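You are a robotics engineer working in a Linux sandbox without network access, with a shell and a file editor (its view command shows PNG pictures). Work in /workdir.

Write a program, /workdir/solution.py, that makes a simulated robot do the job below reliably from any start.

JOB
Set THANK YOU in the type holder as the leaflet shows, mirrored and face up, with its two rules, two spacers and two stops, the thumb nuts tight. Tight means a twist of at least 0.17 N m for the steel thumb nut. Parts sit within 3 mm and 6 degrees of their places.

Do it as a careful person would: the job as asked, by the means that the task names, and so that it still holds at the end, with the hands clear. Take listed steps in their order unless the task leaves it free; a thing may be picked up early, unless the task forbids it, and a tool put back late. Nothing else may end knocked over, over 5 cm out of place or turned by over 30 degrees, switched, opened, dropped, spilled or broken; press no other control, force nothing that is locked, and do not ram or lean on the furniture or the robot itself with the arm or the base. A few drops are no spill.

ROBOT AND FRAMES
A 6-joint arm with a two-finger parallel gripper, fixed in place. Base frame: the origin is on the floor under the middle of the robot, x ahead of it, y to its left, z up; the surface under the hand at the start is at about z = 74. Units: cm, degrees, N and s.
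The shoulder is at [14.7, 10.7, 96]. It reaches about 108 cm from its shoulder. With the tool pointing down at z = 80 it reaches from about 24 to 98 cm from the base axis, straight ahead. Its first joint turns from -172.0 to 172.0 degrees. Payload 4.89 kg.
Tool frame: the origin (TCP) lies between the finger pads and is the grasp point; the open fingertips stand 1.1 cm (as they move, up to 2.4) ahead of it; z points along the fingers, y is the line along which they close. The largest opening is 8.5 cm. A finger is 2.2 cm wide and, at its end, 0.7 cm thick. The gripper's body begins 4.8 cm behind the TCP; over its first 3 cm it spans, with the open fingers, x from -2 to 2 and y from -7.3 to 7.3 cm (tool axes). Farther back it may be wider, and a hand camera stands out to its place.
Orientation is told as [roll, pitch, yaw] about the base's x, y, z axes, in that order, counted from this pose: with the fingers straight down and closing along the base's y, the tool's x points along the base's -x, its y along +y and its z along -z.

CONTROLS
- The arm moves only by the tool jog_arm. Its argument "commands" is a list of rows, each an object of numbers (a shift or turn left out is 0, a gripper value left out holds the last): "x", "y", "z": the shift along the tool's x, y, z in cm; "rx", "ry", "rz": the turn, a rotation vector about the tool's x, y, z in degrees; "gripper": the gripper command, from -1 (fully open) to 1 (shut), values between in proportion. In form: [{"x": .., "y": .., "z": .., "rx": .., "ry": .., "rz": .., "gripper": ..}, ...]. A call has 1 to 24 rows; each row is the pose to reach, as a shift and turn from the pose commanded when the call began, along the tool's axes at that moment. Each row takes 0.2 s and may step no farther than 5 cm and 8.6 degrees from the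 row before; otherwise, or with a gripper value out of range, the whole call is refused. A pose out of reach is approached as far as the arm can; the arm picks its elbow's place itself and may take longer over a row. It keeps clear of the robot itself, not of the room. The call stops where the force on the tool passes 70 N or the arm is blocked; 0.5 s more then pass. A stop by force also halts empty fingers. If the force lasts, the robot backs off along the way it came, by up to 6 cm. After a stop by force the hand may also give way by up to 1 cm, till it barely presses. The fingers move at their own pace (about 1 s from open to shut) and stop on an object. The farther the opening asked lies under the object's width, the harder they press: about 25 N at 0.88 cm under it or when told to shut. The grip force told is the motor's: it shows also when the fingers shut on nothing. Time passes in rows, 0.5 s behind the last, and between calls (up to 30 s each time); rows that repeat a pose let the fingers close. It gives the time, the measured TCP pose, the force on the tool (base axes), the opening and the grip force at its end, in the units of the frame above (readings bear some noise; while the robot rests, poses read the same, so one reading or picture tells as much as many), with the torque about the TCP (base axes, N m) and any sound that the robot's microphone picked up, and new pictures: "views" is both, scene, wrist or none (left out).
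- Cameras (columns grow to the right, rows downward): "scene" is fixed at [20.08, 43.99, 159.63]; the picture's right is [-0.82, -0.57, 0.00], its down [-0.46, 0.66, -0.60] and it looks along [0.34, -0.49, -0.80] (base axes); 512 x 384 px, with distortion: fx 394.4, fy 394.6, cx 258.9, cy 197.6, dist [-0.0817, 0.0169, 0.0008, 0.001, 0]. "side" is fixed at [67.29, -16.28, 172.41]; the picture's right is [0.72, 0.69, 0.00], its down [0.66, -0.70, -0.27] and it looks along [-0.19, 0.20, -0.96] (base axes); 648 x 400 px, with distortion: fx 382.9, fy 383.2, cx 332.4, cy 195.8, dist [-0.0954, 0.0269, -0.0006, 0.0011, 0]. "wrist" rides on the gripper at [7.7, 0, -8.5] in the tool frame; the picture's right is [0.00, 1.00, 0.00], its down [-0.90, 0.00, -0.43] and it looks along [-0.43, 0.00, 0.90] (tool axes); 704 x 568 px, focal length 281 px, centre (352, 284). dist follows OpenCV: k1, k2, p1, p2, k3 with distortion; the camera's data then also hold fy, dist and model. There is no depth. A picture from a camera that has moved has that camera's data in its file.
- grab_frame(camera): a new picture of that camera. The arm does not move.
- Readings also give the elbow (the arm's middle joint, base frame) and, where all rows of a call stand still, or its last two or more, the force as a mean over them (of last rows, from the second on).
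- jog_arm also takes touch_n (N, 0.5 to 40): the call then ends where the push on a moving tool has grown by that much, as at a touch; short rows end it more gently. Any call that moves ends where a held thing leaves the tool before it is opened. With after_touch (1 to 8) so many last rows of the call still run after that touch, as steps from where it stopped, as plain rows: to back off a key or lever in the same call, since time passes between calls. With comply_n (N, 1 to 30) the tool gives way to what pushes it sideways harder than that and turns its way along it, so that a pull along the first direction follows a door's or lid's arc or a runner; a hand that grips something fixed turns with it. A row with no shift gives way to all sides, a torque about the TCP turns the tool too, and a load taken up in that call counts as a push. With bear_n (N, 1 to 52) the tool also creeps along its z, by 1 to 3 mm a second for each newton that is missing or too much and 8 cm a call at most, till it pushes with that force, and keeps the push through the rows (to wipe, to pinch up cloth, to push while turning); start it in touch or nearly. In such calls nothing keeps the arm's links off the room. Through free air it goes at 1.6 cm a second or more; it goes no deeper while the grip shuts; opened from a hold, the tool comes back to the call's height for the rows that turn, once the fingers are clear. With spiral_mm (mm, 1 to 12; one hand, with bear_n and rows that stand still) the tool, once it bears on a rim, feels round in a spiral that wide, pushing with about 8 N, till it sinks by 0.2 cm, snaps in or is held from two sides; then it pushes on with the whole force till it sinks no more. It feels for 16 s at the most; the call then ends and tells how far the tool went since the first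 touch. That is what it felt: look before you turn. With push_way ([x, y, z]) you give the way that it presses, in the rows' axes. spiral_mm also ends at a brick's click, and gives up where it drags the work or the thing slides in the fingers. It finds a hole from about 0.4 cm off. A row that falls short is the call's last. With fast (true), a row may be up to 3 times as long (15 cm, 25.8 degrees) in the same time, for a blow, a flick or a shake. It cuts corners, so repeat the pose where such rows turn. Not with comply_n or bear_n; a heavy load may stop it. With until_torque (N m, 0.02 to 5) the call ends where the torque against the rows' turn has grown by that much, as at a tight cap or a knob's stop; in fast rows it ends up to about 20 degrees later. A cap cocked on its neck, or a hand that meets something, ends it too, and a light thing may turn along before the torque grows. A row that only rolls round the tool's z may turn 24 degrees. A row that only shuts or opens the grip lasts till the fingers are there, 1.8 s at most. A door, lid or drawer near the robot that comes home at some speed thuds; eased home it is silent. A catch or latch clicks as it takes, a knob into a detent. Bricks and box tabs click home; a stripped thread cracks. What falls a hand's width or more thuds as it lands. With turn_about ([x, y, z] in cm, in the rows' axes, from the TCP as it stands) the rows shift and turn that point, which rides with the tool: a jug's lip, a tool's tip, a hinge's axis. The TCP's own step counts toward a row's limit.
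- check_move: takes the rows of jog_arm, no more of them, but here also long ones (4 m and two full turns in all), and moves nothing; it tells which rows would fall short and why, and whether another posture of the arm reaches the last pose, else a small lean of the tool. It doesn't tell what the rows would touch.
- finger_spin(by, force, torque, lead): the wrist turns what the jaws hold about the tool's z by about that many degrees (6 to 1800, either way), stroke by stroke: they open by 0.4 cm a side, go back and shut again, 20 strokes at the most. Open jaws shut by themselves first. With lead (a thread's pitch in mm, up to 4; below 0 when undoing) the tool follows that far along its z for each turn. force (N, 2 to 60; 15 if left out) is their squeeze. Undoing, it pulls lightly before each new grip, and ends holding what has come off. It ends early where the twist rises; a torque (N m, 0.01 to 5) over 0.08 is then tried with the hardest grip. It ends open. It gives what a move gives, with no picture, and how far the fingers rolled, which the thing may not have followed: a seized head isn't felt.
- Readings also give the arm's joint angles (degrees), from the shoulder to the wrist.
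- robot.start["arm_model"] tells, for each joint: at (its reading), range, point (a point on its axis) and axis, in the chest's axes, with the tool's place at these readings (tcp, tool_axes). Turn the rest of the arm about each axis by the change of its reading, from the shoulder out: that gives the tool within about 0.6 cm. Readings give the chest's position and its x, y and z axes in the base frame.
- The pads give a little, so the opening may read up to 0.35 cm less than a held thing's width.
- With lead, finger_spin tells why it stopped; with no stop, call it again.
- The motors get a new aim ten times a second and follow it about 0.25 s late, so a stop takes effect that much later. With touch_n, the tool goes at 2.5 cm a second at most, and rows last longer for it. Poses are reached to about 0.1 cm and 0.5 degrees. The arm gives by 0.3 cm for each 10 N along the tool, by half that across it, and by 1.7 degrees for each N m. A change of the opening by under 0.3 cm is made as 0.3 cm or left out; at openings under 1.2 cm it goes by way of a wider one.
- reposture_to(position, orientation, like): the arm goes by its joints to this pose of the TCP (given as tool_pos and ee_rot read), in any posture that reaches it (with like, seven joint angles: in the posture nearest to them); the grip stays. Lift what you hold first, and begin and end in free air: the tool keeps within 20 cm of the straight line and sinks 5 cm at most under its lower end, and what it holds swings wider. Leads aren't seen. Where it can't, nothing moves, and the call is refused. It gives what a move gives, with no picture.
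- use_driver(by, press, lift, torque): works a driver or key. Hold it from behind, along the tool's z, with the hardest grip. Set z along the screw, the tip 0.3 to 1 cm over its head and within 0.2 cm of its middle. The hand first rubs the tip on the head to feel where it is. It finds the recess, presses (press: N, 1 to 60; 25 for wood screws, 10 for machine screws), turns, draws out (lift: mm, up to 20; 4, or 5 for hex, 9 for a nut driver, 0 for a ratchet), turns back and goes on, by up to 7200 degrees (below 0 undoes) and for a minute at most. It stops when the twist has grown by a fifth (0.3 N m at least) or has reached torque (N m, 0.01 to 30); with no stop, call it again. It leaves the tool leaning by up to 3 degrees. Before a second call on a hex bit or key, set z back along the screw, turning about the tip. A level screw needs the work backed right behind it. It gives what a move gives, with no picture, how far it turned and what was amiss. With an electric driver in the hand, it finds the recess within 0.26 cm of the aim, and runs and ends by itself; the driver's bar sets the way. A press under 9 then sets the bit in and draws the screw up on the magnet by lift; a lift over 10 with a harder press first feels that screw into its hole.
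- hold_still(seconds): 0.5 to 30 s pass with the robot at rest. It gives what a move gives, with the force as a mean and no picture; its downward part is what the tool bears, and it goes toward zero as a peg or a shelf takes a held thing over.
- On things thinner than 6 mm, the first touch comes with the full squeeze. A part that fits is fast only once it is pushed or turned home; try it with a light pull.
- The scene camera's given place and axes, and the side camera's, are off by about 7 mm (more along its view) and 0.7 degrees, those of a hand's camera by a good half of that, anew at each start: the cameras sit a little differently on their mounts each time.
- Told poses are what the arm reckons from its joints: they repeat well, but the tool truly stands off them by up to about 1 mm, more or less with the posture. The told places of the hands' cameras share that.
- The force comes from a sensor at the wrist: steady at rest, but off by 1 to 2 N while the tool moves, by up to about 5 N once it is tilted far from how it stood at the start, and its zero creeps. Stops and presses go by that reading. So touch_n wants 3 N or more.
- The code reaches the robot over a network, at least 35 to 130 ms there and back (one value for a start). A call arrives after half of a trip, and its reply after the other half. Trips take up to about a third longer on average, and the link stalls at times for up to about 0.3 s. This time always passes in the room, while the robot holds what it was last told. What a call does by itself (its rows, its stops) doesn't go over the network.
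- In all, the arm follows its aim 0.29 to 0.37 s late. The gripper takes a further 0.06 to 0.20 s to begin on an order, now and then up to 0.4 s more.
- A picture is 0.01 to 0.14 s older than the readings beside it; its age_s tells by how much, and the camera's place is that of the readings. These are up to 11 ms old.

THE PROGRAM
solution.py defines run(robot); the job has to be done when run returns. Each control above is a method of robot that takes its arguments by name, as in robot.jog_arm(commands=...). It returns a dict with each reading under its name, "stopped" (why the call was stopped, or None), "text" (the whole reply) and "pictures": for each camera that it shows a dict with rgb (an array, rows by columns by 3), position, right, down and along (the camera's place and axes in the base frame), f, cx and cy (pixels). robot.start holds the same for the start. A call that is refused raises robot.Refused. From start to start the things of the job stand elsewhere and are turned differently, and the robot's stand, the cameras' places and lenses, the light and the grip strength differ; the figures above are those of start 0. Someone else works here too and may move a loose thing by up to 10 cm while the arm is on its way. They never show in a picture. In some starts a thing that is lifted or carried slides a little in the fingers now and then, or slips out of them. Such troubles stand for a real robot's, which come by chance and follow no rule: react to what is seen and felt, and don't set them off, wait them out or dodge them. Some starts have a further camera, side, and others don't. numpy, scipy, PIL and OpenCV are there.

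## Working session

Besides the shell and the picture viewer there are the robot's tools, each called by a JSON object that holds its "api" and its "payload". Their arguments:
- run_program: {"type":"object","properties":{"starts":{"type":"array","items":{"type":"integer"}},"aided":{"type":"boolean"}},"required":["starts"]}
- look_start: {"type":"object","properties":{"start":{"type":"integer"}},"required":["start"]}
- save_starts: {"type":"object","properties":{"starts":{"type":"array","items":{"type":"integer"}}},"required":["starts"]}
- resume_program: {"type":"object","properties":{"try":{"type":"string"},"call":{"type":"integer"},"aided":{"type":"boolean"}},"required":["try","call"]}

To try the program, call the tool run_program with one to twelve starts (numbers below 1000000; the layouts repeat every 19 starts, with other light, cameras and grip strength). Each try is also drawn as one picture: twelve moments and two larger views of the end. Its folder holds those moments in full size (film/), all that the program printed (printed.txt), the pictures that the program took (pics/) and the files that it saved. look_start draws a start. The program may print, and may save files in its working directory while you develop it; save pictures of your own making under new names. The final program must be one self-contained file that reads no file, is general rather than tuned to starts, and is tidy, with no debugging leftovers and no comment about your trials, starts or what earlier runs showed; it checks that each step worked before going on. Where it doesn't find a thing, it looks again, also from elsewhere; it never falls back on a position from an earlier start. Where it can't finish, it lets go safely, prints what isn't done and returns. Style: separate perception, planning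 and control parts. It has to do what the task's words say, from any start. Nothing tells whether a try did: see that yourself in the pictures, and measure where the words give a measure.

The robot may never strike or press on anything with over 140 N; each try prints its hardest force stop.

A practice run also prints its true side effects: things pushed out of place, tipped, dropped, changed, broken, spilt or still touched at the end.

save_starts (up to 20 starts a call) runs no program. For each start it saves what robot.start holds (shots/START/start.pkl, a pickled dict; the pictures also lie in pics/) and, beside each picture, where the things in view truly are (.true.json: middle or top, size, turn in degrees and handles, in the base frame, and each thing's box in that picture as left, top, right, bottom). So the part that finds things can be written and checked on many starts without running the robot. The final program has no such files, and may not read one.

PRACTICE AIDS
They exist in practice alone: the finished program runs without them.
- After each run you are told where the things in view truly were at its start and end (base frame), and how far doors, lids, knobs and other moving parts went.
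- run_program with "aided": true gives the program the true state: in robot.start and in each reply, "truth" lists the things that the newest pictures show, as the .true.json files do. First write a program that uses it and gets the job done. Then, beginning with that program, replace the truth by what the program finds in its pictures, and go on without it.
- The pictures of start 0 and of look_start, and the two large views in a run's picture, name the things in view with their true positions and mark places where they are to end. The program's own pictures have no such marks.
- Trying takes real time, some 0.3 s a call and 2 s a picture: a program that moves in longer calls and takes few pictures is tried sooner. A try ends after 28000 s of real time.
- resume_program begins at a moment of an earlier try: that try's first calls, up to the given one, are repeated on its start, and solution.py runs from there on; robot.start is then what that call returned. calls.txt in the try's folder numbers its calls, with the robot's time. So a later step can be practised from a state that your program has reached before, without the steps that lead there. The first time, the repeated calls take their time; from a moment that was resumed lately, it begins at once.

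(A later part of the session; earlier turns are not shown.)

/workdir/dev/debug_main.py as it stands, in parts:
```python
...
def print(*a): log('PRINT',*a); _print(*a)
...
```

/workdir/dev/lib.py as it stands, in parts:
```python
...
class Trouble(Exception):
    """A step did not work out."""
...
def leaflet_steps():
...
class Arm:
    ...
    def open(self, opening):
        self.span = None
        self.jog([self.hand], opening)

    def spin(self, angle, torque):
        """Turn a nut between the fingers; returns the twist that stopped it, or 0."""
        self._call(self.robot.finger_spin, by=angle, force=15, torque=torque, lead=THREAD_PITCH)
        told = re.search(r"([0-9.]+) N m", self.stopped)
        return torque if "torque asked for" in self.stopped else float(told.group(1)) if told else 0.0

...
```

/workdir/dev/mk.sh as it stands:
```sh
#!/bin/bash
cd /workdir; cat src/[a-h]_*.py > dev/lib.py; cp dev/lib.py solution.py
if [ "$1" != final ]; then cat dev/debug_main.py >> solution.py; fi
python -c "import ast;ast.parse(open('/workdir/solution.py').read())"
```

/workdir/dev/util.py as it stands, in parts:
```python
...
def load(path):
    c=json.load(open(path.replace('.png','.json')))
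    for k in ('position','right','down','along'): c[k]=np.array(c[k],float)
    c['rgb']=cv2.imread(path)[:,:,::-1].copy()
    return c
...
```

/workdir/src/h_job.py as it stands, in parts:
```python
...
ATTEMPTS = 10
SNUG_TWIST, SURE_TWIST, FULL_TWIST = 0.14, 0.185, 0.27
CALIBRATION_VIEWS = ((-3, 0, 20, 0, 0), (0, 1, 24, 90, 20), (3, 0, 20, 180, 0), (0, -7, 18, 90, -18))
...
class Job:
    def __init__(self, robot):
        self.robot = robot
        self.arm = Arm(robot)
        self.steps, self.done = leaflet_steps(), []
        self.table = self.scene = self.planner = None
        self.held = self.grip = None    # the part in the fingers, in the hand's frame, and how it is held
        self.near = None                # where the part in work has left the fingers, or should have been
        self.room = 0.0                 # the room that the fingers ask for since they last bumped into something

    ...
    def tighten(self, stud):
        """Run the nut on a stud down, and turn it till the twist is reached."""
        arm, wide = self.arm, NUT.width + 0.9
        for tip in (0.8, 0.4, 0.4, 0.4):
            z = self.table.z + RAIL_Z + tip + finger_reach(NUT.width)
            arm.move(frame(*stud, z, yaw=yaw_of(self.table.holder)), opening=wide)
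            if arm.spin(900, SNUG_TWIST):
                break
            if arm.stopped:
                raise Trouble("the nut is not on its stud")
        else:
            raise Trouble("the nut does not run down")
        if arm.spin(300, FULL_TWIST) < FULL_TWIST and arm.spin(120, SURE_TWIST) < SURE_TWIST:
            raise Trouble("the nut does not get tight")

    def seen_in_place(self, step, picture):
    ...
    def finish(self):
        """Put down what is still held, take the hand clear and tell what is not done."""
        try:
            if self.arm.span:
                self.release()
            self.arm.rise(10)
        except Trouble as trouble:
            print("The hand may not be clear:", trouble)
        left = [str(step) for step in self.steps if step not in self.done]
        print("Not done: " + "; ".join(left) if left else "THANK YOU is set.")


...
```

View /workdir/runs/021_start22/film.png

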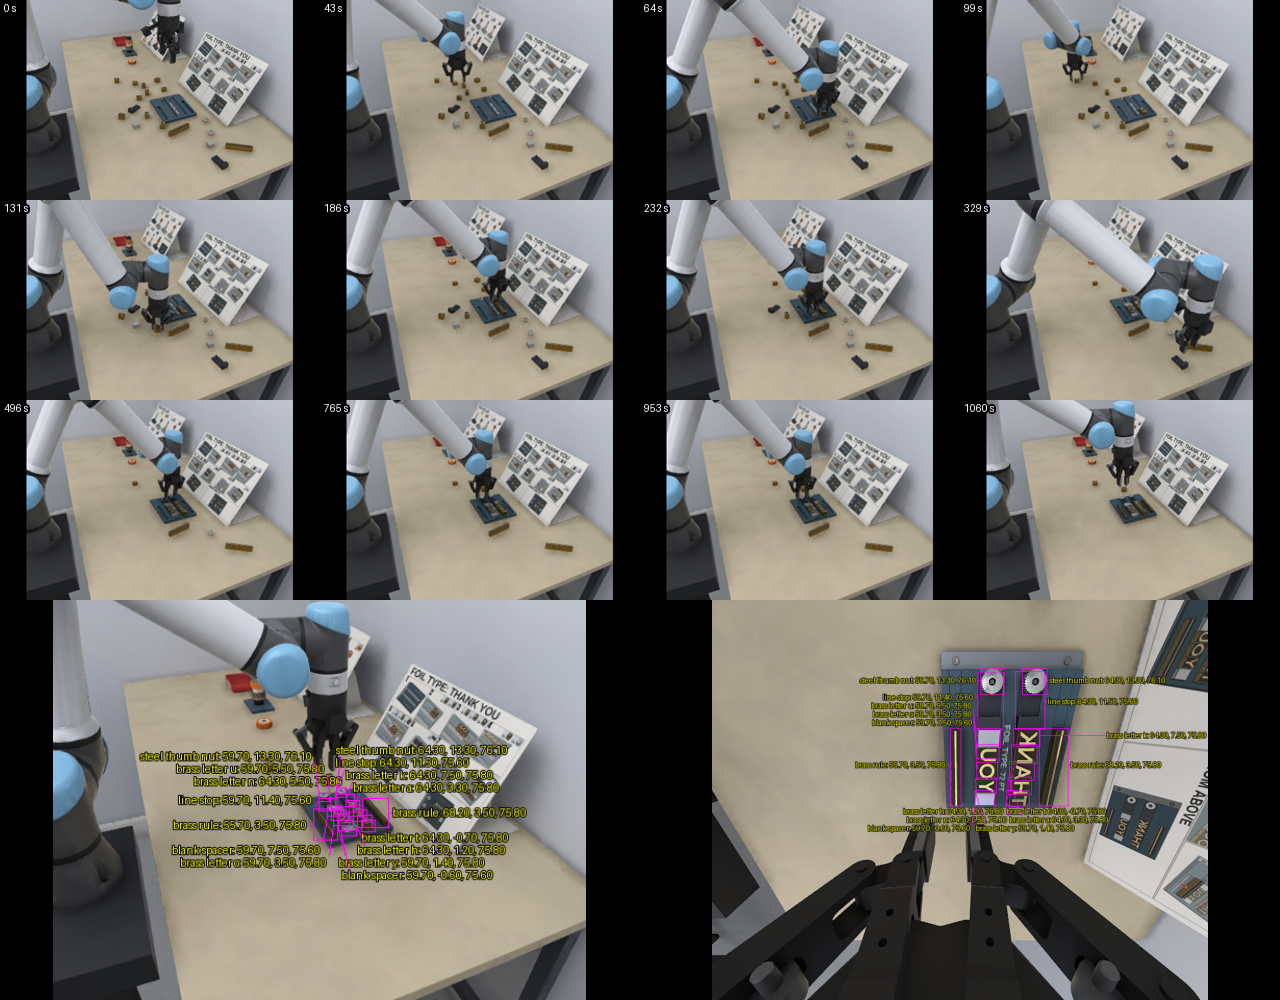

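```bash
cd /workdir && grep -n spin runs/021_start22/calls.txt | cut -c1-160; grep -n spin runs/021_start19/calls.txt | cut -c1-160; python - <<'E'
import json,glob
f=sorted(glob.glob('/workdir/shots/3/pics/*wrist*.true.json'))[0]
d=json.load(open(f)); print([t for t in (d if isinstance(d,list) else d.get('things',d)) if 'nut' in t['name']][:1])
E
```

```text
231:231 434.6 s finger_spin
233:233 496.1 s finger_spin
235:235 532.9 s finger_spin
236:236 564.2 s finger_spin
237:237 588.6 s finger_spin
260:260 639.2 s finger_spin
261:261 668.3 s finger_spin
262:262 682.6 s finger_spin
278:278 765.3 s finger_spin
280:280 826.5 s finger_spin
282:282 863.0 s finger_spin
283:283 901.0 s finger_spin
284:284 919.0 s finger_spin
299:299 952.7 s finger_spin
300:300 982.8 s finger_spin
301:301 995.5 s finger_spin
222:222 441.5 s finger_spin
224:224 506.1 s finger_spin
226:226 544.4 s finger_spin
227:227 579.3 s finger_spin
228:228 598.3 s finger_spin
245:245 686.1 s finger_spin
247:247 750.7 s finger_spin
249:249 788.6 s finger_spin
250:250 828.4 s finger_spin
251:251 848.5 s finger_spin
[{'name': 'steel thumb nut', 'centre': [69.2, -15.1, 74.6], 'size': [2.3, 2.3, 1.3], 'yaw': -149.0, 'tilt': 0, 'foot_top_z': [74.0, 75.3], 'box': [419, 404, 433, 418]}]
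```

```bash
cd /workdir && cat > dev/twist_exp.py <<'E'
import numpy as np
def run(robot):
    f=open('log.txt','w')
    def show(tag,r):
        nuts=[(t['centre'],t['yaw']) for t in r.get('truth',[]) if 'nut' in t['name'] and t['centre'][2]>75.5]
        f.write(f"{tag} t{r['t']} rot{r['ee_rot']} F{r['wrist_force']} T{r['torque']} o{r['opening']} g{r['gripper_force']} {r['stopped']} {nuts} {r.get('sound')}\n"); f.flush()
    r=robot.jog_arm(commands=[{}],views='wrist'); show('start',r)
    r=robot.jog_arm(commands=[dict(rz=-20*i) for i in (1,2,3,4)]+[dict(rz=-80)],views='wrist'); show('back',r)
    r=robot.jog_arm(commands=[dict(gripper=1)],views='wrist'); show('shut',r)
    for i in range(14):
        r=robot.jog_arm(commands=[dict(rz=2),dict(rz=4),dict(rz=4),dict(rz=4)],views='wrist'); show('turn',r)
    for i in range(3):
        r=robot.jog_arm(commands=[dict(rz=8),dict(rz=16),dict(rz=24),dict(rz=24),dict(rz=24)],views='wrist'); show('TURN',r)
    r=robot.hold_still(seconds=3); show('hold',r)
    r=robot.jog_arm(commands=[dict(gripper=0.25)],views='wrist'); show('open',r)
    r=robot.finger_spin(by=200,force=60,torque=0.27,lead=1.0); f.write(r['text']+'\n'); r=robot.jog_arm(commands=[{}],views='wrist'); show('spin60',r)
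E
cp dev/twist_exp.py solution.py
```

```text
(no output)
```

{"api": "resume_program", "payload": {"try": "021_start22", "call": 235, "aided": true}}

```text
start 22: the program ran to its end; ended at 589 s after 24 calls; force stops 0; side effects: none; picture: runs/022_start22/film.png
truly, at the start (base frame, cm): brass letter t middle [50.1, 19.2, 75.2], turned -108.0 degrees; brass letter h middle [56.0, 29.4, 75.2], turned -14.0 degrees; brass letter a middle [44.1, 39.8, 75.2], turned 79.0 degrees; brass letter n middle [52.6, -3.8, 75.2], turned -27.0 degrees; brass letter k middle [55.3, 22.4, 75.2], turned 166.0 degrees; blank spacer middle [65.3, -20.8, 75.0], turned 88.0 degrees; brass letter y middle [38.3, 8.3, 75.2], turned -119.0 degrees; brass letter o middle [64.9, 32.2, 75.2], turned 114.0 degrees; brass letter u middle [48.9, 4.9, 75.2], turned -13.0 degrees; blank spacer middle [42.5, 0.4, 75.0], turned 97.0 degrees; brass rule middle [74.5, -26.5, 75.2], turned 148.0 degrees; line stop middle [45.4, 12.2, 75.0], turned -147.0 degrees; brass rule middle [57.8, -8.9, 75.2], turned 11.0 degrees; line stop middle [63.8, -29.4, 75.0], turned -81.0 degrees; steel thumb nut middle [69.2, -15.2, 74.6], turned -149.0 degrees; steel thumb nut middle [71.6, -7.2, 74.6], turned -74.0 degrees
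truly, at the end (base frame, cm): brass letter t middle [64.3, -0.7, 75.8], turned -90.0 degrees; brass letter h middle [64.3, 1.2, 75.8], turned -90.0 degrees; brass letter a middle [64.3, 3.3, 75.8], turned -90.0 degrees; brass letter n middle [64.3, 5.5, 75.8], turned -90.0 degrees; brass letter k middle [64.3, 7.5, 75.8], turned -90.0 degrees; blank spacer middle [59.7, 7.5, 75.6], turned 90.0 degrees; brass letter y middle [59.7, 1.4, 75.8], turned -90.0 degrees; brass letter o middle [59.7, 3.5, 75.8], turned 90.0 degrees; brass letter u middle [59.7, 5.5, 75.8], turned -90.0 degrees; blank spacer middle [59.7, -0.6, 75.6], turned 90.0 degrees; brass rule middle [74.5, -26.5, 75.2], turned 148.0 degrees; line stop middle [64.3, 11.5, 75.6], turned -90.0 degrees; brass rule middle [57.8, -8.9, 75.2], turned 11.0 degrees; line stop middle [59.7, 11.4, 75.6], turned -90.0 degrees; steel thumb nut middle [69.2, -15.2, 74.6], turned -149.0 degrees; steel thumb nut middle [64.3, 13.3, 76.1], turned -69.0 degrees
```

```bash
cd /workdir && bash dev/mk.sh; cut -c1-230 runs/022_start22/log.txt
```

```text
start t533.7 rot[-0.3, 0.0, -31.4] F[0.1, 0.1, 0.1] T[0.0, 0.0, 0.01] o3.48 g0.0 None [([64.3, 13.3, 76.1], -67.0)] None
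back t535.4 rot[-0.1, 0.2, 48.4] F[0.2, 0.9, 0.8] T[-0.12, 0.04, 0.0] o3.48 g0.1 None [([64.3, 13.3, 76.1], -67.0)] None
shut t536.8 rot[-0.2, 0.2, 48.4] F[0.4, 0.1, 0.9] T[-0.06, 0.07, 0.03] o2.28 g20.8 None [([64.3, 13.3, 76.1], -67.0)] None
turn t538.2 rot[-0.1, 0.2, 44.6] F[-0.6, 0.9, 0.3] T[-0.17, -0.13, 0.12] o2.28 g20.9 None [([64.3, 13.3, 76.1], -67.0)] None
turn t539.7 rot[-0.1, 0.2, 40.8] F[-0.9, 0.7, -0.1] T[-0.14, -0.17, 0.05] o2.28 g21.6 None [([64.3, 13.3, 76.1], -67.0)] None
turn t541.2 rot[-0.1, 0.2, 36.7] F[0.2, 1.1, 1.1] T[-0.16, 0.01, 0.07] o2.28 g20.7 None [([64.3, 13.3, 76.1], -67.0)] None
turn t542.7 rot[-0.1, 0.2, 32.6] F[0.2, 0.6, 0.2] T[-0.03, 0.0, 0.11] o2.24 g20.7 None [([64.3, 13.3, 76.1], -67.0)] None
turn t544.2 rot[-0.2, 0.1, 28.8] F[1.8, -0.9, 0.4] T[-0.1, -0.11, 0.15] o2.28 g21.0 None [([64.3, 13.3, 76.1], -67.0)] None
turn t545.7 rot[-0.2, 0.1, 24.9] F[-0.8, 0.1, 0.2] T[0.07, -0.07, 0.06] o2.28 g21.0 None [([64.3, 13.3, 76.1], -67.0)] None
turn t547.2 rot[-0.1, 0.2, 20.8] F[0.3, 0.3, 0.4] T[-0.13, -0.02, 0.08] o2.28 g21.0 None [([64.3, 13.3, 76.1], -67.0)] None
turn t548.6 rot[-0.1, 0.2, 16.7] F[-0.2, 0.4, 0.0] T[0.01, -0.04, 0.09] o2.28 g20.8 None [([64.3, 13.3, 76.1], -67.0)] None
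turn t550.1 rot[-0.1, 0.2, 12.7] F[-0.2, 0.8, 0.5] T[-0.15, -0.04, 0.12] o2.24 g20.4 None [([64.3, 13.3, 76.1], -68.0)] None
turn t551.6 rot[-0.1, 0.2, 8.8] F[0.3, 0.3, 0.2] T[-0.02, 0.02, 0.1] o2.28 g20.7 None [([64.3, 13.3, 76.1], -68.0)] None
turn t553.1 rot[0.0, 0.2, 4.8] F[-0.1, 0.3, 0.0] T[-0.13, -0.03, 0.14] o2.28 g20.7 None [([64.3, 13.3, 76.1], -68.0)] None
turn t554.6 rot[0.0, 0.2, 1.0] F[-0.1, 0.7, 0.7] T[0.03, -0.03, 0.08] o2.28 g20.5 None [([64.3, 13.3, 76.1], -68.0)] None
turn t556.1 rot[0.0, 0.2, -3.4] F[-0.4, 1.1, 0.0] T[-0.19, -0.08, 0.11] o2.28 g20.7 None [([64.3, 13.3, 76.1], -68.0)] None
turn t557.6 rot[-0.3, -0.1, -7.6] F[-0.1, 0.7, 0.7] T[0.02, -0.04, -0.02] o2.28 g20.3 None [([64.3, 13.3, 76.1], -68.0)] None
TURN t559.3 rot[-0.3, 0.0, -31.4] F[-0.9, -0.1, 0.3] T[0.11, -0.12, 0.06] o2.28 g21.2 None [([64.3, 13.3, 76.1], -68.0)] None
TURN t561.0 rot[-0.3, 0.1, -55.5] F[-1.3, 1.0, 0.8] T[-0.14, -0.1, 0.03] o2.24 g21.0 None [([64.3, 13.3, 76.1], -68.0)] None
TURN t562.7 rot[0.0, -0.2, -79.3] F[-1.2, 0.3, -0.3] T[-0.01, -0.24, 0.08] o2.24 g20.5 None [([64.3, 13.3, 76.1], -68.0)] None
hold t566.3 rot[0.0, -0.2, -79.3] F[0.3, 0.3, -0.2] T[-0.01, -0.16, 0.04] o2.24 g20.6 None [([64.3, 13.3, 76.1], -68.0)] None
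open t567.6 rot[0.0, -0.2, -79.3] F[-0.7, 0.3, -0.1] T[-0.03, -0.1, 0.01] o3.2 g0.1 None [([64.3, 13.3, 76.1], -68.0)] None
t: 588.3
tool_pos: [64.29, 13.4, 78.26]
ee_rot: [-0.5, 0.0, -99.3]
wrist_force: [-0.3, 0.7, 0.8]
mean force: [-0.36, 0.71, 0.86]
torque: [-0.08, -0.06, 0.0]
opening: 3.48
gripper_force: 0.0
joint angles: [0.0, 32.1, 0.0, 106.5, 138.2, 89.9, 99.3]
elbow: [28.59, 0.71, 132.01]
chest position: [0.0, -0.01, 96.0]
chest axes: [[1.0, 0.0, 0.0], [0.0, 1.0, 0.0], [0.0, 0.0, 1.0]]
fingers rolled: 200.0
strokes: 2
spin60 t589.2 rot[-0.5, 0.0, -99.3] F[-0.3, 0.6, 0.9] T[-0.06, -0.04, 0.0] o3.48 g0.0 None [([64.3, 13.3, 76.1], -69.0)] None
```

```bash
cd /workdir && grep -n spin runs/021_start23/calls.txt | cut -c1-160 | head -4; cat > dev/twist_exp.py <<'E'
import numpy as np
def run(robot):
    f=open('log.txt','w')
    def show(tag,r):
        nuts=[t['yaw'] for t in r.get('truth',[]) if 'nut' in t['name'] and t['centre'][2]>75.5]
        f.write(f"{tag} t{r['t']} yaw{r['ee_rot'][2]} F{r['wrist_force']} Tz {r['torque'][2]} o{r['opening']} g{r['gripper_force']} nut{nuts} {r['stopped']} {r.get('sound')}\n"); f.flush()
    r=robot.jog_arm(commands=[{}],views='wrist'); show('start',r)
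    r=robot.finger_spin(by=900,force=15,torque=0.04,lead=1.0); f.write(str(r.get('fingers rolled'))+'\n'); show('spin',r); r=robot.jog_arm(commands=[{}],views='wrist'); show('seated',r)
    r=robot.jog_arm(commands=[dict(rz=-20*i) for i in (1,2,3)]+[dict(rz=-60)],views='wrist'); show('back',r)
    r=robot.jog_arm(commands=[dict(gripper=1)],views='wrist'); show('shut',r)
    for i in range(26):
        r=robot.jog_arm(commands=[dict(rz=1),dict(rz=2)],views='wrist'); show('turn',r)
    for i in range(3):
        r=robot.jog_arm(commands=[dict(rz=8),dict(rz=16),dict(rz=24)],views='wrist'); show('TURN',r)
    r=robot.jog_arm(commands=[dict(gripper=0.25)],views='wrist'); show('open',r)
    r=robot.finger_spin(by=300,force=60,torque=0.5,lead=1.0); show('spin',r); r=robot.jog_arm(commands=[{}],views='wrist'); show('spin60',r)
E
cp dev/twist_exp.py solution.py
```

```text
233:233 440.4 s finger_spin
235:235 502.2 s finger_spin
237:237 538.4 s finger_spin
238:238 551.8 s finger_spin
```

{"api": "resume_program", "payload": {"try": "021_start23", "call": 236, "aided": true}}

```text
start 23: the program ran to its end; ended at 609 s after 37 calls; force stops 0; side effects: none; picture: runs/023_start23/film.png
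truly, at the start (base frame, cm): brass letter t middle [54.1, 23.2, 75.2], turned -159.0 degrees; brass letter h middle [57.2, 32.7, 75.2], turned 155.0 degrees; brass letter a middle [82.1, 9.3, 75.2], turned -74.0 degrees; brass letter n middle [71.4, 46.9, 75.2], turned -97.0 degrees; brass letter k middle [60.6, 21.8, 75.2], turned 43.0 degrees; blank spacer middle [60.9, 2.2, 75.0], turned -149.0 degrees; brass letter y middle [68.9, 33.7, 75.2], turned 73.0 degrees; brass letter o middle [69.5, 21.6, 75.2], turned -136.0 degrees; brass letter u middle [82.6, 17.8, 75.2], turned -161.0 degrees; blank spacer middle [72.4, -7.6, 75.0], turned 20.0 degrees; brass rule middle [46.0, -1.7, 75.2], turned -121.0 degrees; line stop middle [78.4, -13.4, 75.0], turned 105.0 degrees; brass rule middle [67.1, -21.3, 75.2], turned -42.0 degrees; line stop middle [86.5, -27.6, 75.0], turned 65.0 degrees; steel thumb nut middle [61.4, -6.1, 74.6], turned -172.0 degrees; steel thumb nut middle [77.3, -25.8, 74.6], turned -80.0 degrees
truly, at the end (base frame, cm): brass letter t middle [74.3, -0.7, 75.8], turned -90.0 degrees; brass letter h middle [74.3, 1.2, 75.8], turned -90.0 degrees; brass letter a middle [74.3, 3.3, 75.8], turned -90.0 degrees; brass letter n middle [74.3, 5.5, 75.8], turned -90.0 degrees; brass letter k middle [74.3, 7.5, 75.8], turned -90.0 degrees; blank spacer middle [69.7, -0.6, 75.6], turned -90.0 degrees; brass letter y middle [69.7, 1.4, 75.8], turned -90.0 degrees; brass letter o middle [69.7, 3.5, 75.8], turned -90.0 degrees; brass letter u middle [69.7, 5.5, 75.8], turned -90.0 degrees; blank spacer middle [69.7, 7.4, 75.6], turned 90.0 degrees; brass rule middle [46.0, -1.7, 75.2], turned -121.0 degrees; line stop middle [74.3, 11.5, 75.6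], turned -90.0 degrees; brass rule middle [67.1, -21.3, 75.2], turned -42.0 degrees; line stop middle [69.7, 11.5, 75.6], turned -90.0 degrees; steel thumb nut middle [74.3, 13.3, 76.1], turned -170.0 degrees; steel thumb nut middle [77.3, -25.8, 74.6], turned -80.0 degrees
```

```bash
cd /workdir && bash dev/mk.sh; cut -c1-200 runs/023_start23/log.txt
```

```text
start t504.1 yaw-90.0 F[0.4, 0.3, 0.2] Tz 0.0 o3.16 g0.0 nut[-171.0] None None
342.0
spin t539.2 yaw-19.0 F[0.1, 0.0, -0.4] Tz 0.01 o3.44 g0.0 nut[-162.0] the twist at the wrist rose to the torque asked for None
seated t540.0 yaw-19.0 F[0.2, 0.0, -0.5] Tz 0.01 o3.44 g0.0 nut[-162.0] None None
back t541.4 yaw41.1 F[-0.7, 0.9, 0.5] Tz 0.01 o3.44 g0.0 nut[-162.0] None None
shut t542.6 yaw41.0 F[1.7, -0.1, -0.5] Tz -0.04 o2.28 g39.6 nut[-162.0] None None
turn t543.7 yaw39.4 F[2.7, -2.2, -0.3] Tz 0.19 o2.28 g40.1 nut[-163.0] None None
turn t544.7 yaw37.4 F[2.0, -2.0, 0.3] Tz 0.18 o2.28 g40.2 nut[-163.0] None None
turn t545.8 yaw35.4 F[1.7, -2.4, 0.0] Tz 0.14 o2.28 g40.6 nut[-163.0] None None
turn t546.8 yaw33.2 F[5.5, 0.1, 0.4] Tz 0.07 o2.28 g39.7 nut[-163.0] None None
turn t547.8 yaw31.3 F[4.4, -0.7, 0.3] Tz 0.11 o2.28 g40.1 nut[-163.0] None None
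turn t548.9 yaw29.2 F[2.0, -2.4, 0.6] Tz 0.13 o2.24 g40.1 nut[-163.0] None None
turn t550.0 yaw27.4 F[2.3, -2.0, 0.6] Tz 0.15 o2.24 g39.8 nut[-163.0] None None
turn t551.0 yaw25.6 F[2.2, -2.5, -0.3] Tz 0.24 o2.28 g40.0 nut[-163.0] None None
turn t552.0 yaw23.5 F[1.4, -2.2, 0.3] Tz 0.27 o2.28 g39.8 nut[-164.0] None None
turn t553.1 yaw21.7 F[1.6, -2.9, -0.1] Tz 0.25 o2.28 g40.3 nut[-165.0] None None
turn t554.1 yaw19.4 F[1.2, -2.7, -0.3] Tz 0.24 o2.28 g39.9 nut[-166.0] None None
turn t555.3 yaw17.6 F[1.6, -3.1, 0.0] Tz 0.27 o2.28 g39.8 nut[-166.0] None None
turn t556.3 yaw15.7 F[1.6, -1.9, 0.4] Tz 0.26 o2.28 g39.6 nut[-166.0] None None
turn t557.3 yaw13.3 F[0.4, -0.5, 0.4] Tz 0.18 o2.28 g40.4 nut[-166.0] None None
turn t558.4 yaw11.3 F[-0.3, 0.8, 0.2] Tz 0.14 o2.28 g39.8 nut[-166.0] None None
turn t559.4 yaw9.3 F[-1.1, 0.7, 0.5] Tz 0.22 o2.28 g40.3 nut[-166.0] None None
turn t560.4 yaw7.4 F[-1.1, 0.2, -0.1] Tz 0.17 o2.28 g40.1 nut[-166.0] None None
turn t561.5 yaw5.5 F[-0.3, 0.3, 0.2] Tz 0.22 o2.28 g39.7 nut[-167.0] None None
turn t562.5 yaw3.5 F[-0.7, 0.6, -0.1] Tz 0.18 o2.24 g39.7 nut[-167.0] None None
turn t563.5 yaw1.6 F[0.1, 0.0, 0.6] Tz 0.27 o2.24 g40.3 nut[-167.0] None None
turn t564.5 yaw-0.5 F[-0.1, 0.8, 0.1] Tz 0.33 o2.28 g39.5 nut[-167.0] None None
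turn t565.6 yaw-2.3 F[-0.2, 0.2, -0.3] Tz 0.29 o2.28 g39.6 nut[-167.0] None None
turn t566.6 yaw-4.4 F[-0.1, 0.4, -1.0] Tz 0.33 o2.28 g39.6 nut[-167.0] None None
turn t567.6 yaw-6.6 F[0.0, 0.2, 0.2] Tz 0.3 o2.28 g39.9 nut[-167.0] None None
turn t568.7 yaw-8.4 F[0.1, -0.3, 0.0] Tz 0.25 o2.28 g39.6 nut[-168.0] None None
turn t569.7 yaw-10.3 F[0.3, 0.9, -0.4] Tz 0.24 o2.28 g39.5 nut[-168.0] None None
TURN t570.9 yaw-34.5 F[-0.3, 0.8, -0.1] Tz 0.22 o2.28 g39.7 nut[-168.0] None None
TURN t572.2 yaw-58.9 F[-0.4, 0.9, 0.8] Tz 0.18 o2.28 g39.9 nut[-168.0] None None
TURN t573.4 yaw-82.7 F[2.0, 2.1, -0.1] Tz 0.2 o2.28 g39.6 nut[-168.0] None None
open t574.4 yaw-82.8 F[-0.6, 0.1, -0.5] Tz 0.01 o3.24 g0.0 nut[-168.0] None None
spin t607.9 yaw-22.4 F[0.1, 0.7, -0.2] Tz 0.01 o3.36 g0.2 nut[-170.0] None None
spin60 t608.7 yaw-22.4 F[0.3, 0.7, -0.2] Tz 0.0 o3.36 g0.0 nut[-170.0] None None
```

```bash
cd /workdir && cat > dev/twist_exp.py <<'E'
import numpy as np
def run(robot):
    f=open('log.txt','w')
    def show(tag,r):
        nuts=[t['yaw'] for t in r.get('truth',[]) if 'nut' in t['name'] and t['centre'][2]>75.5]
        f.write(f"{tag} yaw{r['ee_rot'][2]} Tz {r['torque'][2]} nut{nuts} {r['stopped'] or ''}\n"); f.flush()
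    r=robot.jog_arm(commands=[{}],views='wrist'); show('start',r)
    r=robot.finger_spin(by=328,force=15,torque=0.04,lead=1.0); show('spin',r); r=robot.jog_arm(commands=[{}],views='wrist'); show('near',r)
    r=robot.jog_arm(commands=[dict(rz=-20*i) for i in (1,2,3)]+[dict(rz=-60)],views='wrist'); show('back',r)
    r=robot.jog_arm(commands=[dict(gripper=1)],views='wrist'); show('shut',r)
    for i in range(26):
        r=robot.jog_arm(commands=[dict(rz=0.6),dict(rz=1.2)],views='wrist'); show('turn',r)
    for i in range(4):
        r=robot.jog_arm(commands=[dict(rz=-1),dict(rz=-2)],views='wrist'); show('undo',r)
E
cp dev/twist_exp.py solution.py
```

```text
(no output)
```

{"api": "resume_program", "payload": {"try": "021_start23", "call": 236, "aided": true}}

```text
start 23: the program ran to its end; ended at 566 s after 35 calls; force stops 0; side effects: type nut is still touched; picture: runs/024_start23/film.png
truly, at the start (base frame, cm): brass letter t middle [54.1, 23.2, 75.2], turned -159.0 degrees; brass letter h middle [57.2, 32.7, 75.2], turned 155.0 degrees; brass letter a middle [82.1, 9.3, 75.2], turned -74.0 degrees; brass letter n middle [71.4, 46.9, 75.2], turned -97.0 degrees; brass letter k middle [60.6, 21.8, 75.2], turned 43.0 degrees; blank spacer middle [60.9, 2.2, 75.0], turned -149.0 degrees; brass letter y middle [68.9, 33.7, 75.2], turned 73.0 degrees; brass letter o middle [69.5, 21.6, 75.2], turned -136.0 degrees; brass letter u middle [82.6, 17.8, 75.2], turned -161.0 degrees; blank spacer middle [72.4, -7.6, 75.0], turned 20.0 degrees; brass rule middle [46.0, -1.7, 75.2], turned -121.0 degrees; line stop middle [78.4, -13.4, 75.0], turned 105.0 degrees; brass rule middle [67.1, -21.3, 75.2], turned -42.0 degrees; line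 stop middle [86.5, -27.6, 75.0], turned 65.0 degrees; steel thumb nut middle [61.4, -6.1, 74.6], turned -172.0 degrees; steel thumb nut middle [77.3, -25.8, 74.6], turned -80.0 degrees
truly, at the end (base frame, cm): brass letter t middle [74.3, -0.7, 75.8], turned -90.0 degrees; brass letter h middle [74.3, 1.2, 75.8], turned -90.0 degrees; brass letter a middle [74.3, 3.3, 75.8], turned -90.0 degrees; brass letter n middle [74.3, 5.5, 75.8], turned -90.0 degrees; brass letter k middle [74.3, 7.5, 75.8], turned -90.0 degrees; blank spacer middle [69.7, -0.6, 75.6], turned -90.0 degrees; brass letter y middle [69.7, 1.4, 75.8], turned -90.0 degrees; brass letter o middle [69.7, 3.5, 75.8], turned -90.0 degrees; brass letter u middle [69.7, 5.5, 75.8], turned -90.0 degrees; blank spacer middle [69.7, 7.4, 75.6], turned 90.0 degrees; brass rule middle [46.0, -1.7, 75.2], turned -121.0 degrees; line stop middle [74.3, 11.5, 75.6], turned -90.0 degrees; brass rule middle [67.1, -21.3, 75.2], turned -42.0 degrees; line stop middle [69.7, 11.5, 75.6], turned -90.0 degrees; steel thumb nut middle [74.3, 13.3, 76.1], turned -164.0 degrees; steel thumb nut middle [77.3, -25.8, 74.6], turned -80.0 degrees
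```

{"api": "resume_program", "payload": {"try": "021_start22", "call": 234, "aided": true}}

```text
start 22: the program ran to its end; ended at 565 s after 35 calls; force stops 0; side effects: type nut is still touched; picture: runs/025_start22/film.png
truly, at the start (base frame, cm): brass letter t middle [50.1, 19.2, 75.2], turned -108.0 degrees; brass letter h middle [56.0, 29.4, 75.2], turned -14.0 degrees; brass letter a middle [44.1, 39.8, 75.2], turned 79.0 degrees; brass letter n middle [52.6, -3.8, 75.2], turned -27.0 degrees; brass letter k middle [55.3, 22.4, 75.2], turned 166.0 degrees; blank spacer middle [65.3, -20.8, 75.0], turned 88.0 degrees; brass letter y middle [38.3, 8.3, 75.2], turned -119.0 degrees; brass letter o middle [64.9, 32.2, 75.2], turned 114.0 degrees; brass letter u middle [48.9, 4.9, 75.2], turned -13.0 degrees; blank spacer middle [42.5, 0.4, 75.0], turned 97.0 degrees; brass rule middle [74.5, -26.5, 75.2], turned 148.0 degrees; line stop middle [45.4, 12.2, 75.0], turned -147.0 degrees; brass rule middle [57.8, -8.9, 75.2], turned 11.0 degrees; line stop middle [63.8, -29.4, 75.0], turned -81.0 degrees; steel thumb nut middle [69.2, -15.2, 74.6], turned -149.0 degrees; steel thumb nut middle [71.6, -7.2, 74.6], turned -74.0 degrees
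truly, at the end (base frame, cm): brass letter t middle [64.3, -0.7, 75.8], turned -90.0 degrees; brass letter h middle [64.3, 1.2, 75.8], turned -90.0 degrees; brass letter a middle [64.3, 3.3, 75.8], turned -90.0 degrees; brass letter n middle [64.3, 5.5, 75.8], turned -90.0 degrees; brass letter k middle [64.3, 7.5, 75.8], turned -90.0 degrees; blank spacer middle [59.7, 7.5, 75.6], turned 90.0 degrees; brass letter y middle [59.7, 1.4, 75.8], turned -90.0 degrees; brass letter o middle [59.7, 3.5, 75.8], turned 90.0 degrees; brass letter u middle [59.7, 5.5, 75.8], turned -90.0 degrees; blank spacer middle [59.7, -0.6, 75.6], turned 90.0 degrees; brass rule middle [74.5, -26.5, 75.2], turned 148.0 degrees; line stop middle [64.3, 11.5, 75.6], turned -90.0 degrees; brass rule middle [57.8, -8.9, 75.2], turned 11.0 degrees; line stop middle [59.7, 11.4, 75.6], turned -90.0 degrees; steel thumb nut middle [69.2, -15.2, 74.6], turned -149.0 degrees; steel thumb nut middle [64.3, 13.3, 76.2], turned -59.0 degrees
```

```bash
cd /workdir && bash dev/mk.sh; paste <(cut -c1-60 runs/024_start23/log.txt) <(cut -c1-60 runs/025_start22/log.txt) | column -t -s$'\t'
```

```text
bash: column: command not found
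```

```bash
cd /workdir && paste <(cut -c1-44 runs/024_start23/log.txt) <(cut -c1-44 runs/025_start22/log.txt)
```

```text
start yaw-90.0 Tz 0.0 nut[-171.0] 	start yaw-89.9 Tz 0.01 nut[-79.0] 
spin yaw-58.3 Tz 0.01 nut[-140.0] 	spin yaw-57.8 Tz 0.02 nut[-47.0] 
near yaw-58.3 Tz 0.01 nut[-140.0] 	near yaw-57.8 Tz 0.03 nut[-47.0] 
back yaw1.9 Tz 0.0 nut[-140.0] 	back yaw2.1 Tz 0.01 nut[-47.0] 
shut yaw1.9 Tz 0.0 nut[-140.0] 	shut yaw2.1 Tz 0.02 nut[-47.0] 
turn yaw0.8 Tz 0.03 nut[-141.0] 	turn yaw0.9 Tz 0.04 nut[-48.0] 
turn yaw-0.4 Tz 0.02 nut[-142.0] 	turn yaw-0.2 Tz 0.04 nut[-49.0] 
turn yaw-1.5 Tz 0.03 nut[-143.0] 	turn yaw-1.6 Tz 0.03 nut[-50.0] 
turn yaw-2.6 Tz 0.02 nut[-144.0] 	turn yaw-2.7 Tz 0.04 nut[-52.0] 
turn yaw-4.2 Tz 0.04 nut[-146.0] 	turn yaw-3.7 Tz 0.03 nut[-53.0] 
turn yaw-5.3 Tz 0.04 nut[-147.0] 	turn yaw-5.0 Tz 0.03 nut[-54.0] 
turn yaw-6.5 Tz 0.02 nut[-148.0] 	turn yaw-6.2 Tz 0.02 nut[-55.0] 
turn yaw-7.6 Tz 0.02 nut[-149.0] 	turn yaw-7.3 Tz 0.02 nut[-56.0] 
turn yaw-8.7 Tz 0.02 nut[-150.0] 	turn yaw-8.7 Tz 0.04 nut[-58.0] 
turn yaw-9.9 Tz 0.02 nut[-151.0] 	turn yaw-9.8 Tz 0.02 nut[-59.0] 
turn yaw-11.0 Tz 0.01 nut[-153.0] 	turn yaw-11.0 Tz 0.09 nut[-60.0] 
turn yaw-12.5 Tz 0.02 nut[-154.0] 	turn yaw-12.1 Tz 0.06 nut[-61.0] 
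turn yaw-13.5 Tz 0.02 nut[-155.0] 	turn yaw-13.3 Tz 0.11 nut[-62.0] 
turn yaw-15.0 Tz 0.07 nut[-157.0] 	turn yaw-14.5 Tz 0.14 nut[-63.0] 
turn yaw-16.0 Tz 0.1 nut[-158.0] 	turn yaw-15.4 Tz 0.18 nut[-64.0] 
turn yaw-16.9 Tz 0.11 nut[-158.0] 	turn yaw-16.7 Tz 0.16 nut[-64.0] 
turn yaw-18.2 Tz 0.17 nut[-160.0] 	turn yaw-17.9 Tz 0.15 nut[-64.0] 
turn yaw-19.5 Tz 0.15 nut[-161.0] 	turn yaw-19.2 Tz 0.13 nut[-64.0] 
turn yaw-20.6 Tz 0.16 nut[-162.0] 	turn yaw-20.5 Tz 0.13 nut[-64.0] 
turn yaw-21.5 Tz 0.24 nut[-163.0] 	turn yaw-21.7 Tz 0.09 nut[-64.0] 
turn yaw-22.7 Tz 0.19 nut[-164.0] 	turn yaw-22.9 Tz 0.08 nut[-64.0] 
turn yaw-23.9 Tz 0.27 nut[-164.0] 	turn yaw-24.1 Tz 0.13 nut[-64.0] 
turn yaw-25.2 Tz 0.21 nut[-164.0] 	turn yaw-25.4 Tz 0.11 nut[-64.0] 
turn yaw-26.5 Tz 0.26 nut[-164.0] 	turn yaw-26.4 Tz 0.07 nut[-65.0] 
turn yaw-27.7 Tz 0.23 nut[-164.0] 	turn yaw-27.7 Tz 0.11 nut[-65.0] 
turn yaw-28.9 Tz 0.25 nut[-165.0] 	turn yaw-28.9 Tz 0.14 nut[-65.0] 
undo yaw-27.8 Tz -0.17 nut[-164.0] 	undo yaw-27.3 Tz -0.13 nut[-65.0] 
undo yaw-25.8 Tz -0.19 nut[-164.0] 	undo yaw-25.4 Tz -0.11 nut[-63.0] 
undo yaw-23.7 Tz -0.17 nut[-164.0] 	undo yaw-23.2 Tz -0.08 nut[-61.0] 
undo yaw-21.6 Tz -0.16 nut[-164.0] 	undo yaw-21.1 Tz -0.01 nut[-59.0] 
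```

```bash
cd /workdir && python - <<'E'
p='src/h_job.py'; s=open(p).read()
s=s.replace("SNUG_TWIST, SURE_TWIST, FULL_TWIST = 0.14, 0.185, 0.27","SNUG_TWIST, SURE_TWIST, FULL_TWIST = 0.14, 0.185, 0.22  # N m")
s=s.replace('''        if arm.spin(300, FULL_TWIST) < FULL_TWIST and arm.spin(120, SURE_TWIST) < SURE_TWIST:
            raise Trouble("the nut does not get tight")
''','''        twists = (arm.spin(240, twist) for twist in (FULL_TWIST,) + 5 * (SURE_TWIST,))
        if not any(twist >= SURE_TWIST for twist in twists):
            self.flaws.append("a nut is run down, but the fingers slip before it feels tight")
''')
s=s.replace('''        self.steps, self.done = leaflet_steps(), []
''','''        self.steps, self.done, self.flaws = leaflet_steps(), [], []
''')
s=s.replace('''        left = [str(step) for step in self.steps if step not in self.done]
''','''        left = [str(step) for step in self.steps if step not in self.done] + self.flaws
''')
open(p,'w').write(s)
E
bash dev/mk.sh; for s in 20 25 27; do grep -B5 -A4 "fingers missed" runs/021_start$s/log.txt | cut -c1-170 | sed 's/  */ /g' | grep -v "look #"; echo; done; grep -B3 -A22 "nut has slid" runs/021_start27/log.txt | cut -c1-170 | sed 's/  */ /g'| grep -v "look #"
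```

```text
 plan_grasp K q0.78 r32 [ 71.751 11.921 73.955 0. -0. 117.967] -> hand [ 71.9 11.7 77.5 0. -0. 118. ] c0.0 span 2.54 final True open 3.3
 plan_grasp K q0.95 r24 [ 71.762 11.924 73.955 0. -0. 117.484] -> hand [ 71.9 11.7 77.5 0. -0. 117.5] c0.0 span 2.54 final True open 3.3
 feel [-0. -0. -3.55] 6 -> False H[ -18.375 9.951 3.535 0.2 0.3 -152.566] F[-0.3, -1.0, 0.0]
 grip False 2.54 0.0 28.9
PRINT K on the first line's side: the fingers missed the K
 search K q0.88 insp False [-13.358 11.453 1.17 ]
 plan_grasp K q0.88 r25 [ 73.429 6.652 73.955 0. -0. 110.712] -> hand [ 73.5 6.4 77.5 0. -0. 110.7] c0.0 span 2.54 final True open 4.2

 plan_grasp H q0.92 r31 [79.151 15.663 73.918 0. -0. 57.806] -> hand [ 79.3 15.9 77.4 0. -0. -122.2] c0.0 span 2.54 final True open 4.2
 plan_grasp H q0.90 r23 [79.171 15.69 73.918 0. -0. 57.837] -> hand [ 79.3 15.9 77.4 0. -0. -122.2] c0.0 span 2.54 final True open 4.2
 feel [-0. -0. -3.54] 6 -> False H[-32.415 7.327 3.502 0. -0.1 -32.148] F[-0.4, 0.7, 0.1]
 grip False 2.54 0.0 30.7
PRINT H on the first line's side: the fingers missed the H
 search H q0.56 insp False [-28.696 0.921 1.17 ]
 plan_grasp H q0.56 r26 [ 72.867 12.096 73.918 0. -0. -120.254] -> hand [72.8 11.9 77.4 0. -0. 59.7] c0.0 span 2.54 final True open 4.2

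 plan_grasp H q0.92 r31 [70.606 13.354 73.906 0. -0. 54.804] -> hand [ 70.7 13.5 77.4 0. -0. -125.2] c0.0 span 2.54 final True open 4.2
 plan_grasp H q0.91 r22 [70.557 13.329 73.906 0. -0. 54.294] -> hand [ 70.7 13.5 77.4 0. -0. -125.7] c0.0 span 2.54 final True open 4.2
 feel [-0. -0. -3.44] 6 -> False H[-30.097 -1.27 3.554 0. -0. -35.839] F[0.3, -0.2, 0.4]
 grip False 2.54 0.0 30.2
PRINT H on the first line's side: the fingers missed the H
 search H q0.91 insp False [-24.961 7.154 1.17 ]
 plan_grasp H q0.91 r27 [79.158 8.37 73.906 0. -0. 54.513] -> hand [79. 8.2 77.4 0. -0. 54.5] c0.0 span 2.54 final True open 4.2

 grip True 2.28 2.24 37.1
 measure_held q0.70 [-0.22 0.051 -0. -0. 0.004 0. ]
PRINT nut on the second line's side: the nut has slid in the fingers
 SLIP from P[-15.026 -2.285 4.2 0.1 -0. -0.139] to P[-24.487 -4.049 4.23 0.1 -0. -0.139] t 730.3 732.3 stopped in row 6: the held thing left t
PRINT nut on the second line's side: the part slipped out of the fingers
 locate nut at [-23.211 -3.609] q0.66 mid [-23.209 -3.588 0.637] up [0.001 0.049 0.999] world [68.417 6.61 74.543]
 search nut q0.66 insp True [-23.209 -3.588 0.637]
 plan_grasp nut q0.66 r15 [ 68.449 6.61 73.894 2.834 -0.064 -89.964] -> hand [ 68.3 6.6 76.6 2.8 -0.1 -90. ] c0.0 span 2.28 final True open 4.0
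 feel [ 0.17 0. -3.5 ] 6 -> False H[-23.189 -3.674 2.764 2.8 0.1 0.361] F[0.6, 0.2, 0.9]
 grip True 2.28 2.27 36.8
 measure_held q0.66 [ 0.011 -0.028 -0. 0. -0. 0. ]
 measure_holder [-0.025 -0.014 0.005 0. -0. 0.006]
 aim [-0.004 0.017 0.01 -0.4 0.1 -0.144]
 feel [ 0. 0. -1.36] 4 -> True P[-14.964 -2.338 2.125 -0.4 0.1 -0.139] F[0.1, -0.2, 0.7]
 slip_on True P[-14.964 -2.338 2.125 -0.4 0.1 -0.139]
 spin 0.0 H[-14.968 -2.31 4.724 -0.2 -1.1 0.361] rolled 900.0 
 spin 0.0 H[-14.998 -2.34 4.174 0.5 -0.6 0.061] rolled 900.0 
 spin 0.14 H[-14.958 -2.32 4.354 0.3 0.1 47.961] rolled 355.0 the twist at the wrist rose to the torque asked for
 spin 0.27 H[-14.958 -2.31 4.354 0.2 0.1 44.961] rolled 0.0 the twist at the wrist rose to the torque asked for
```

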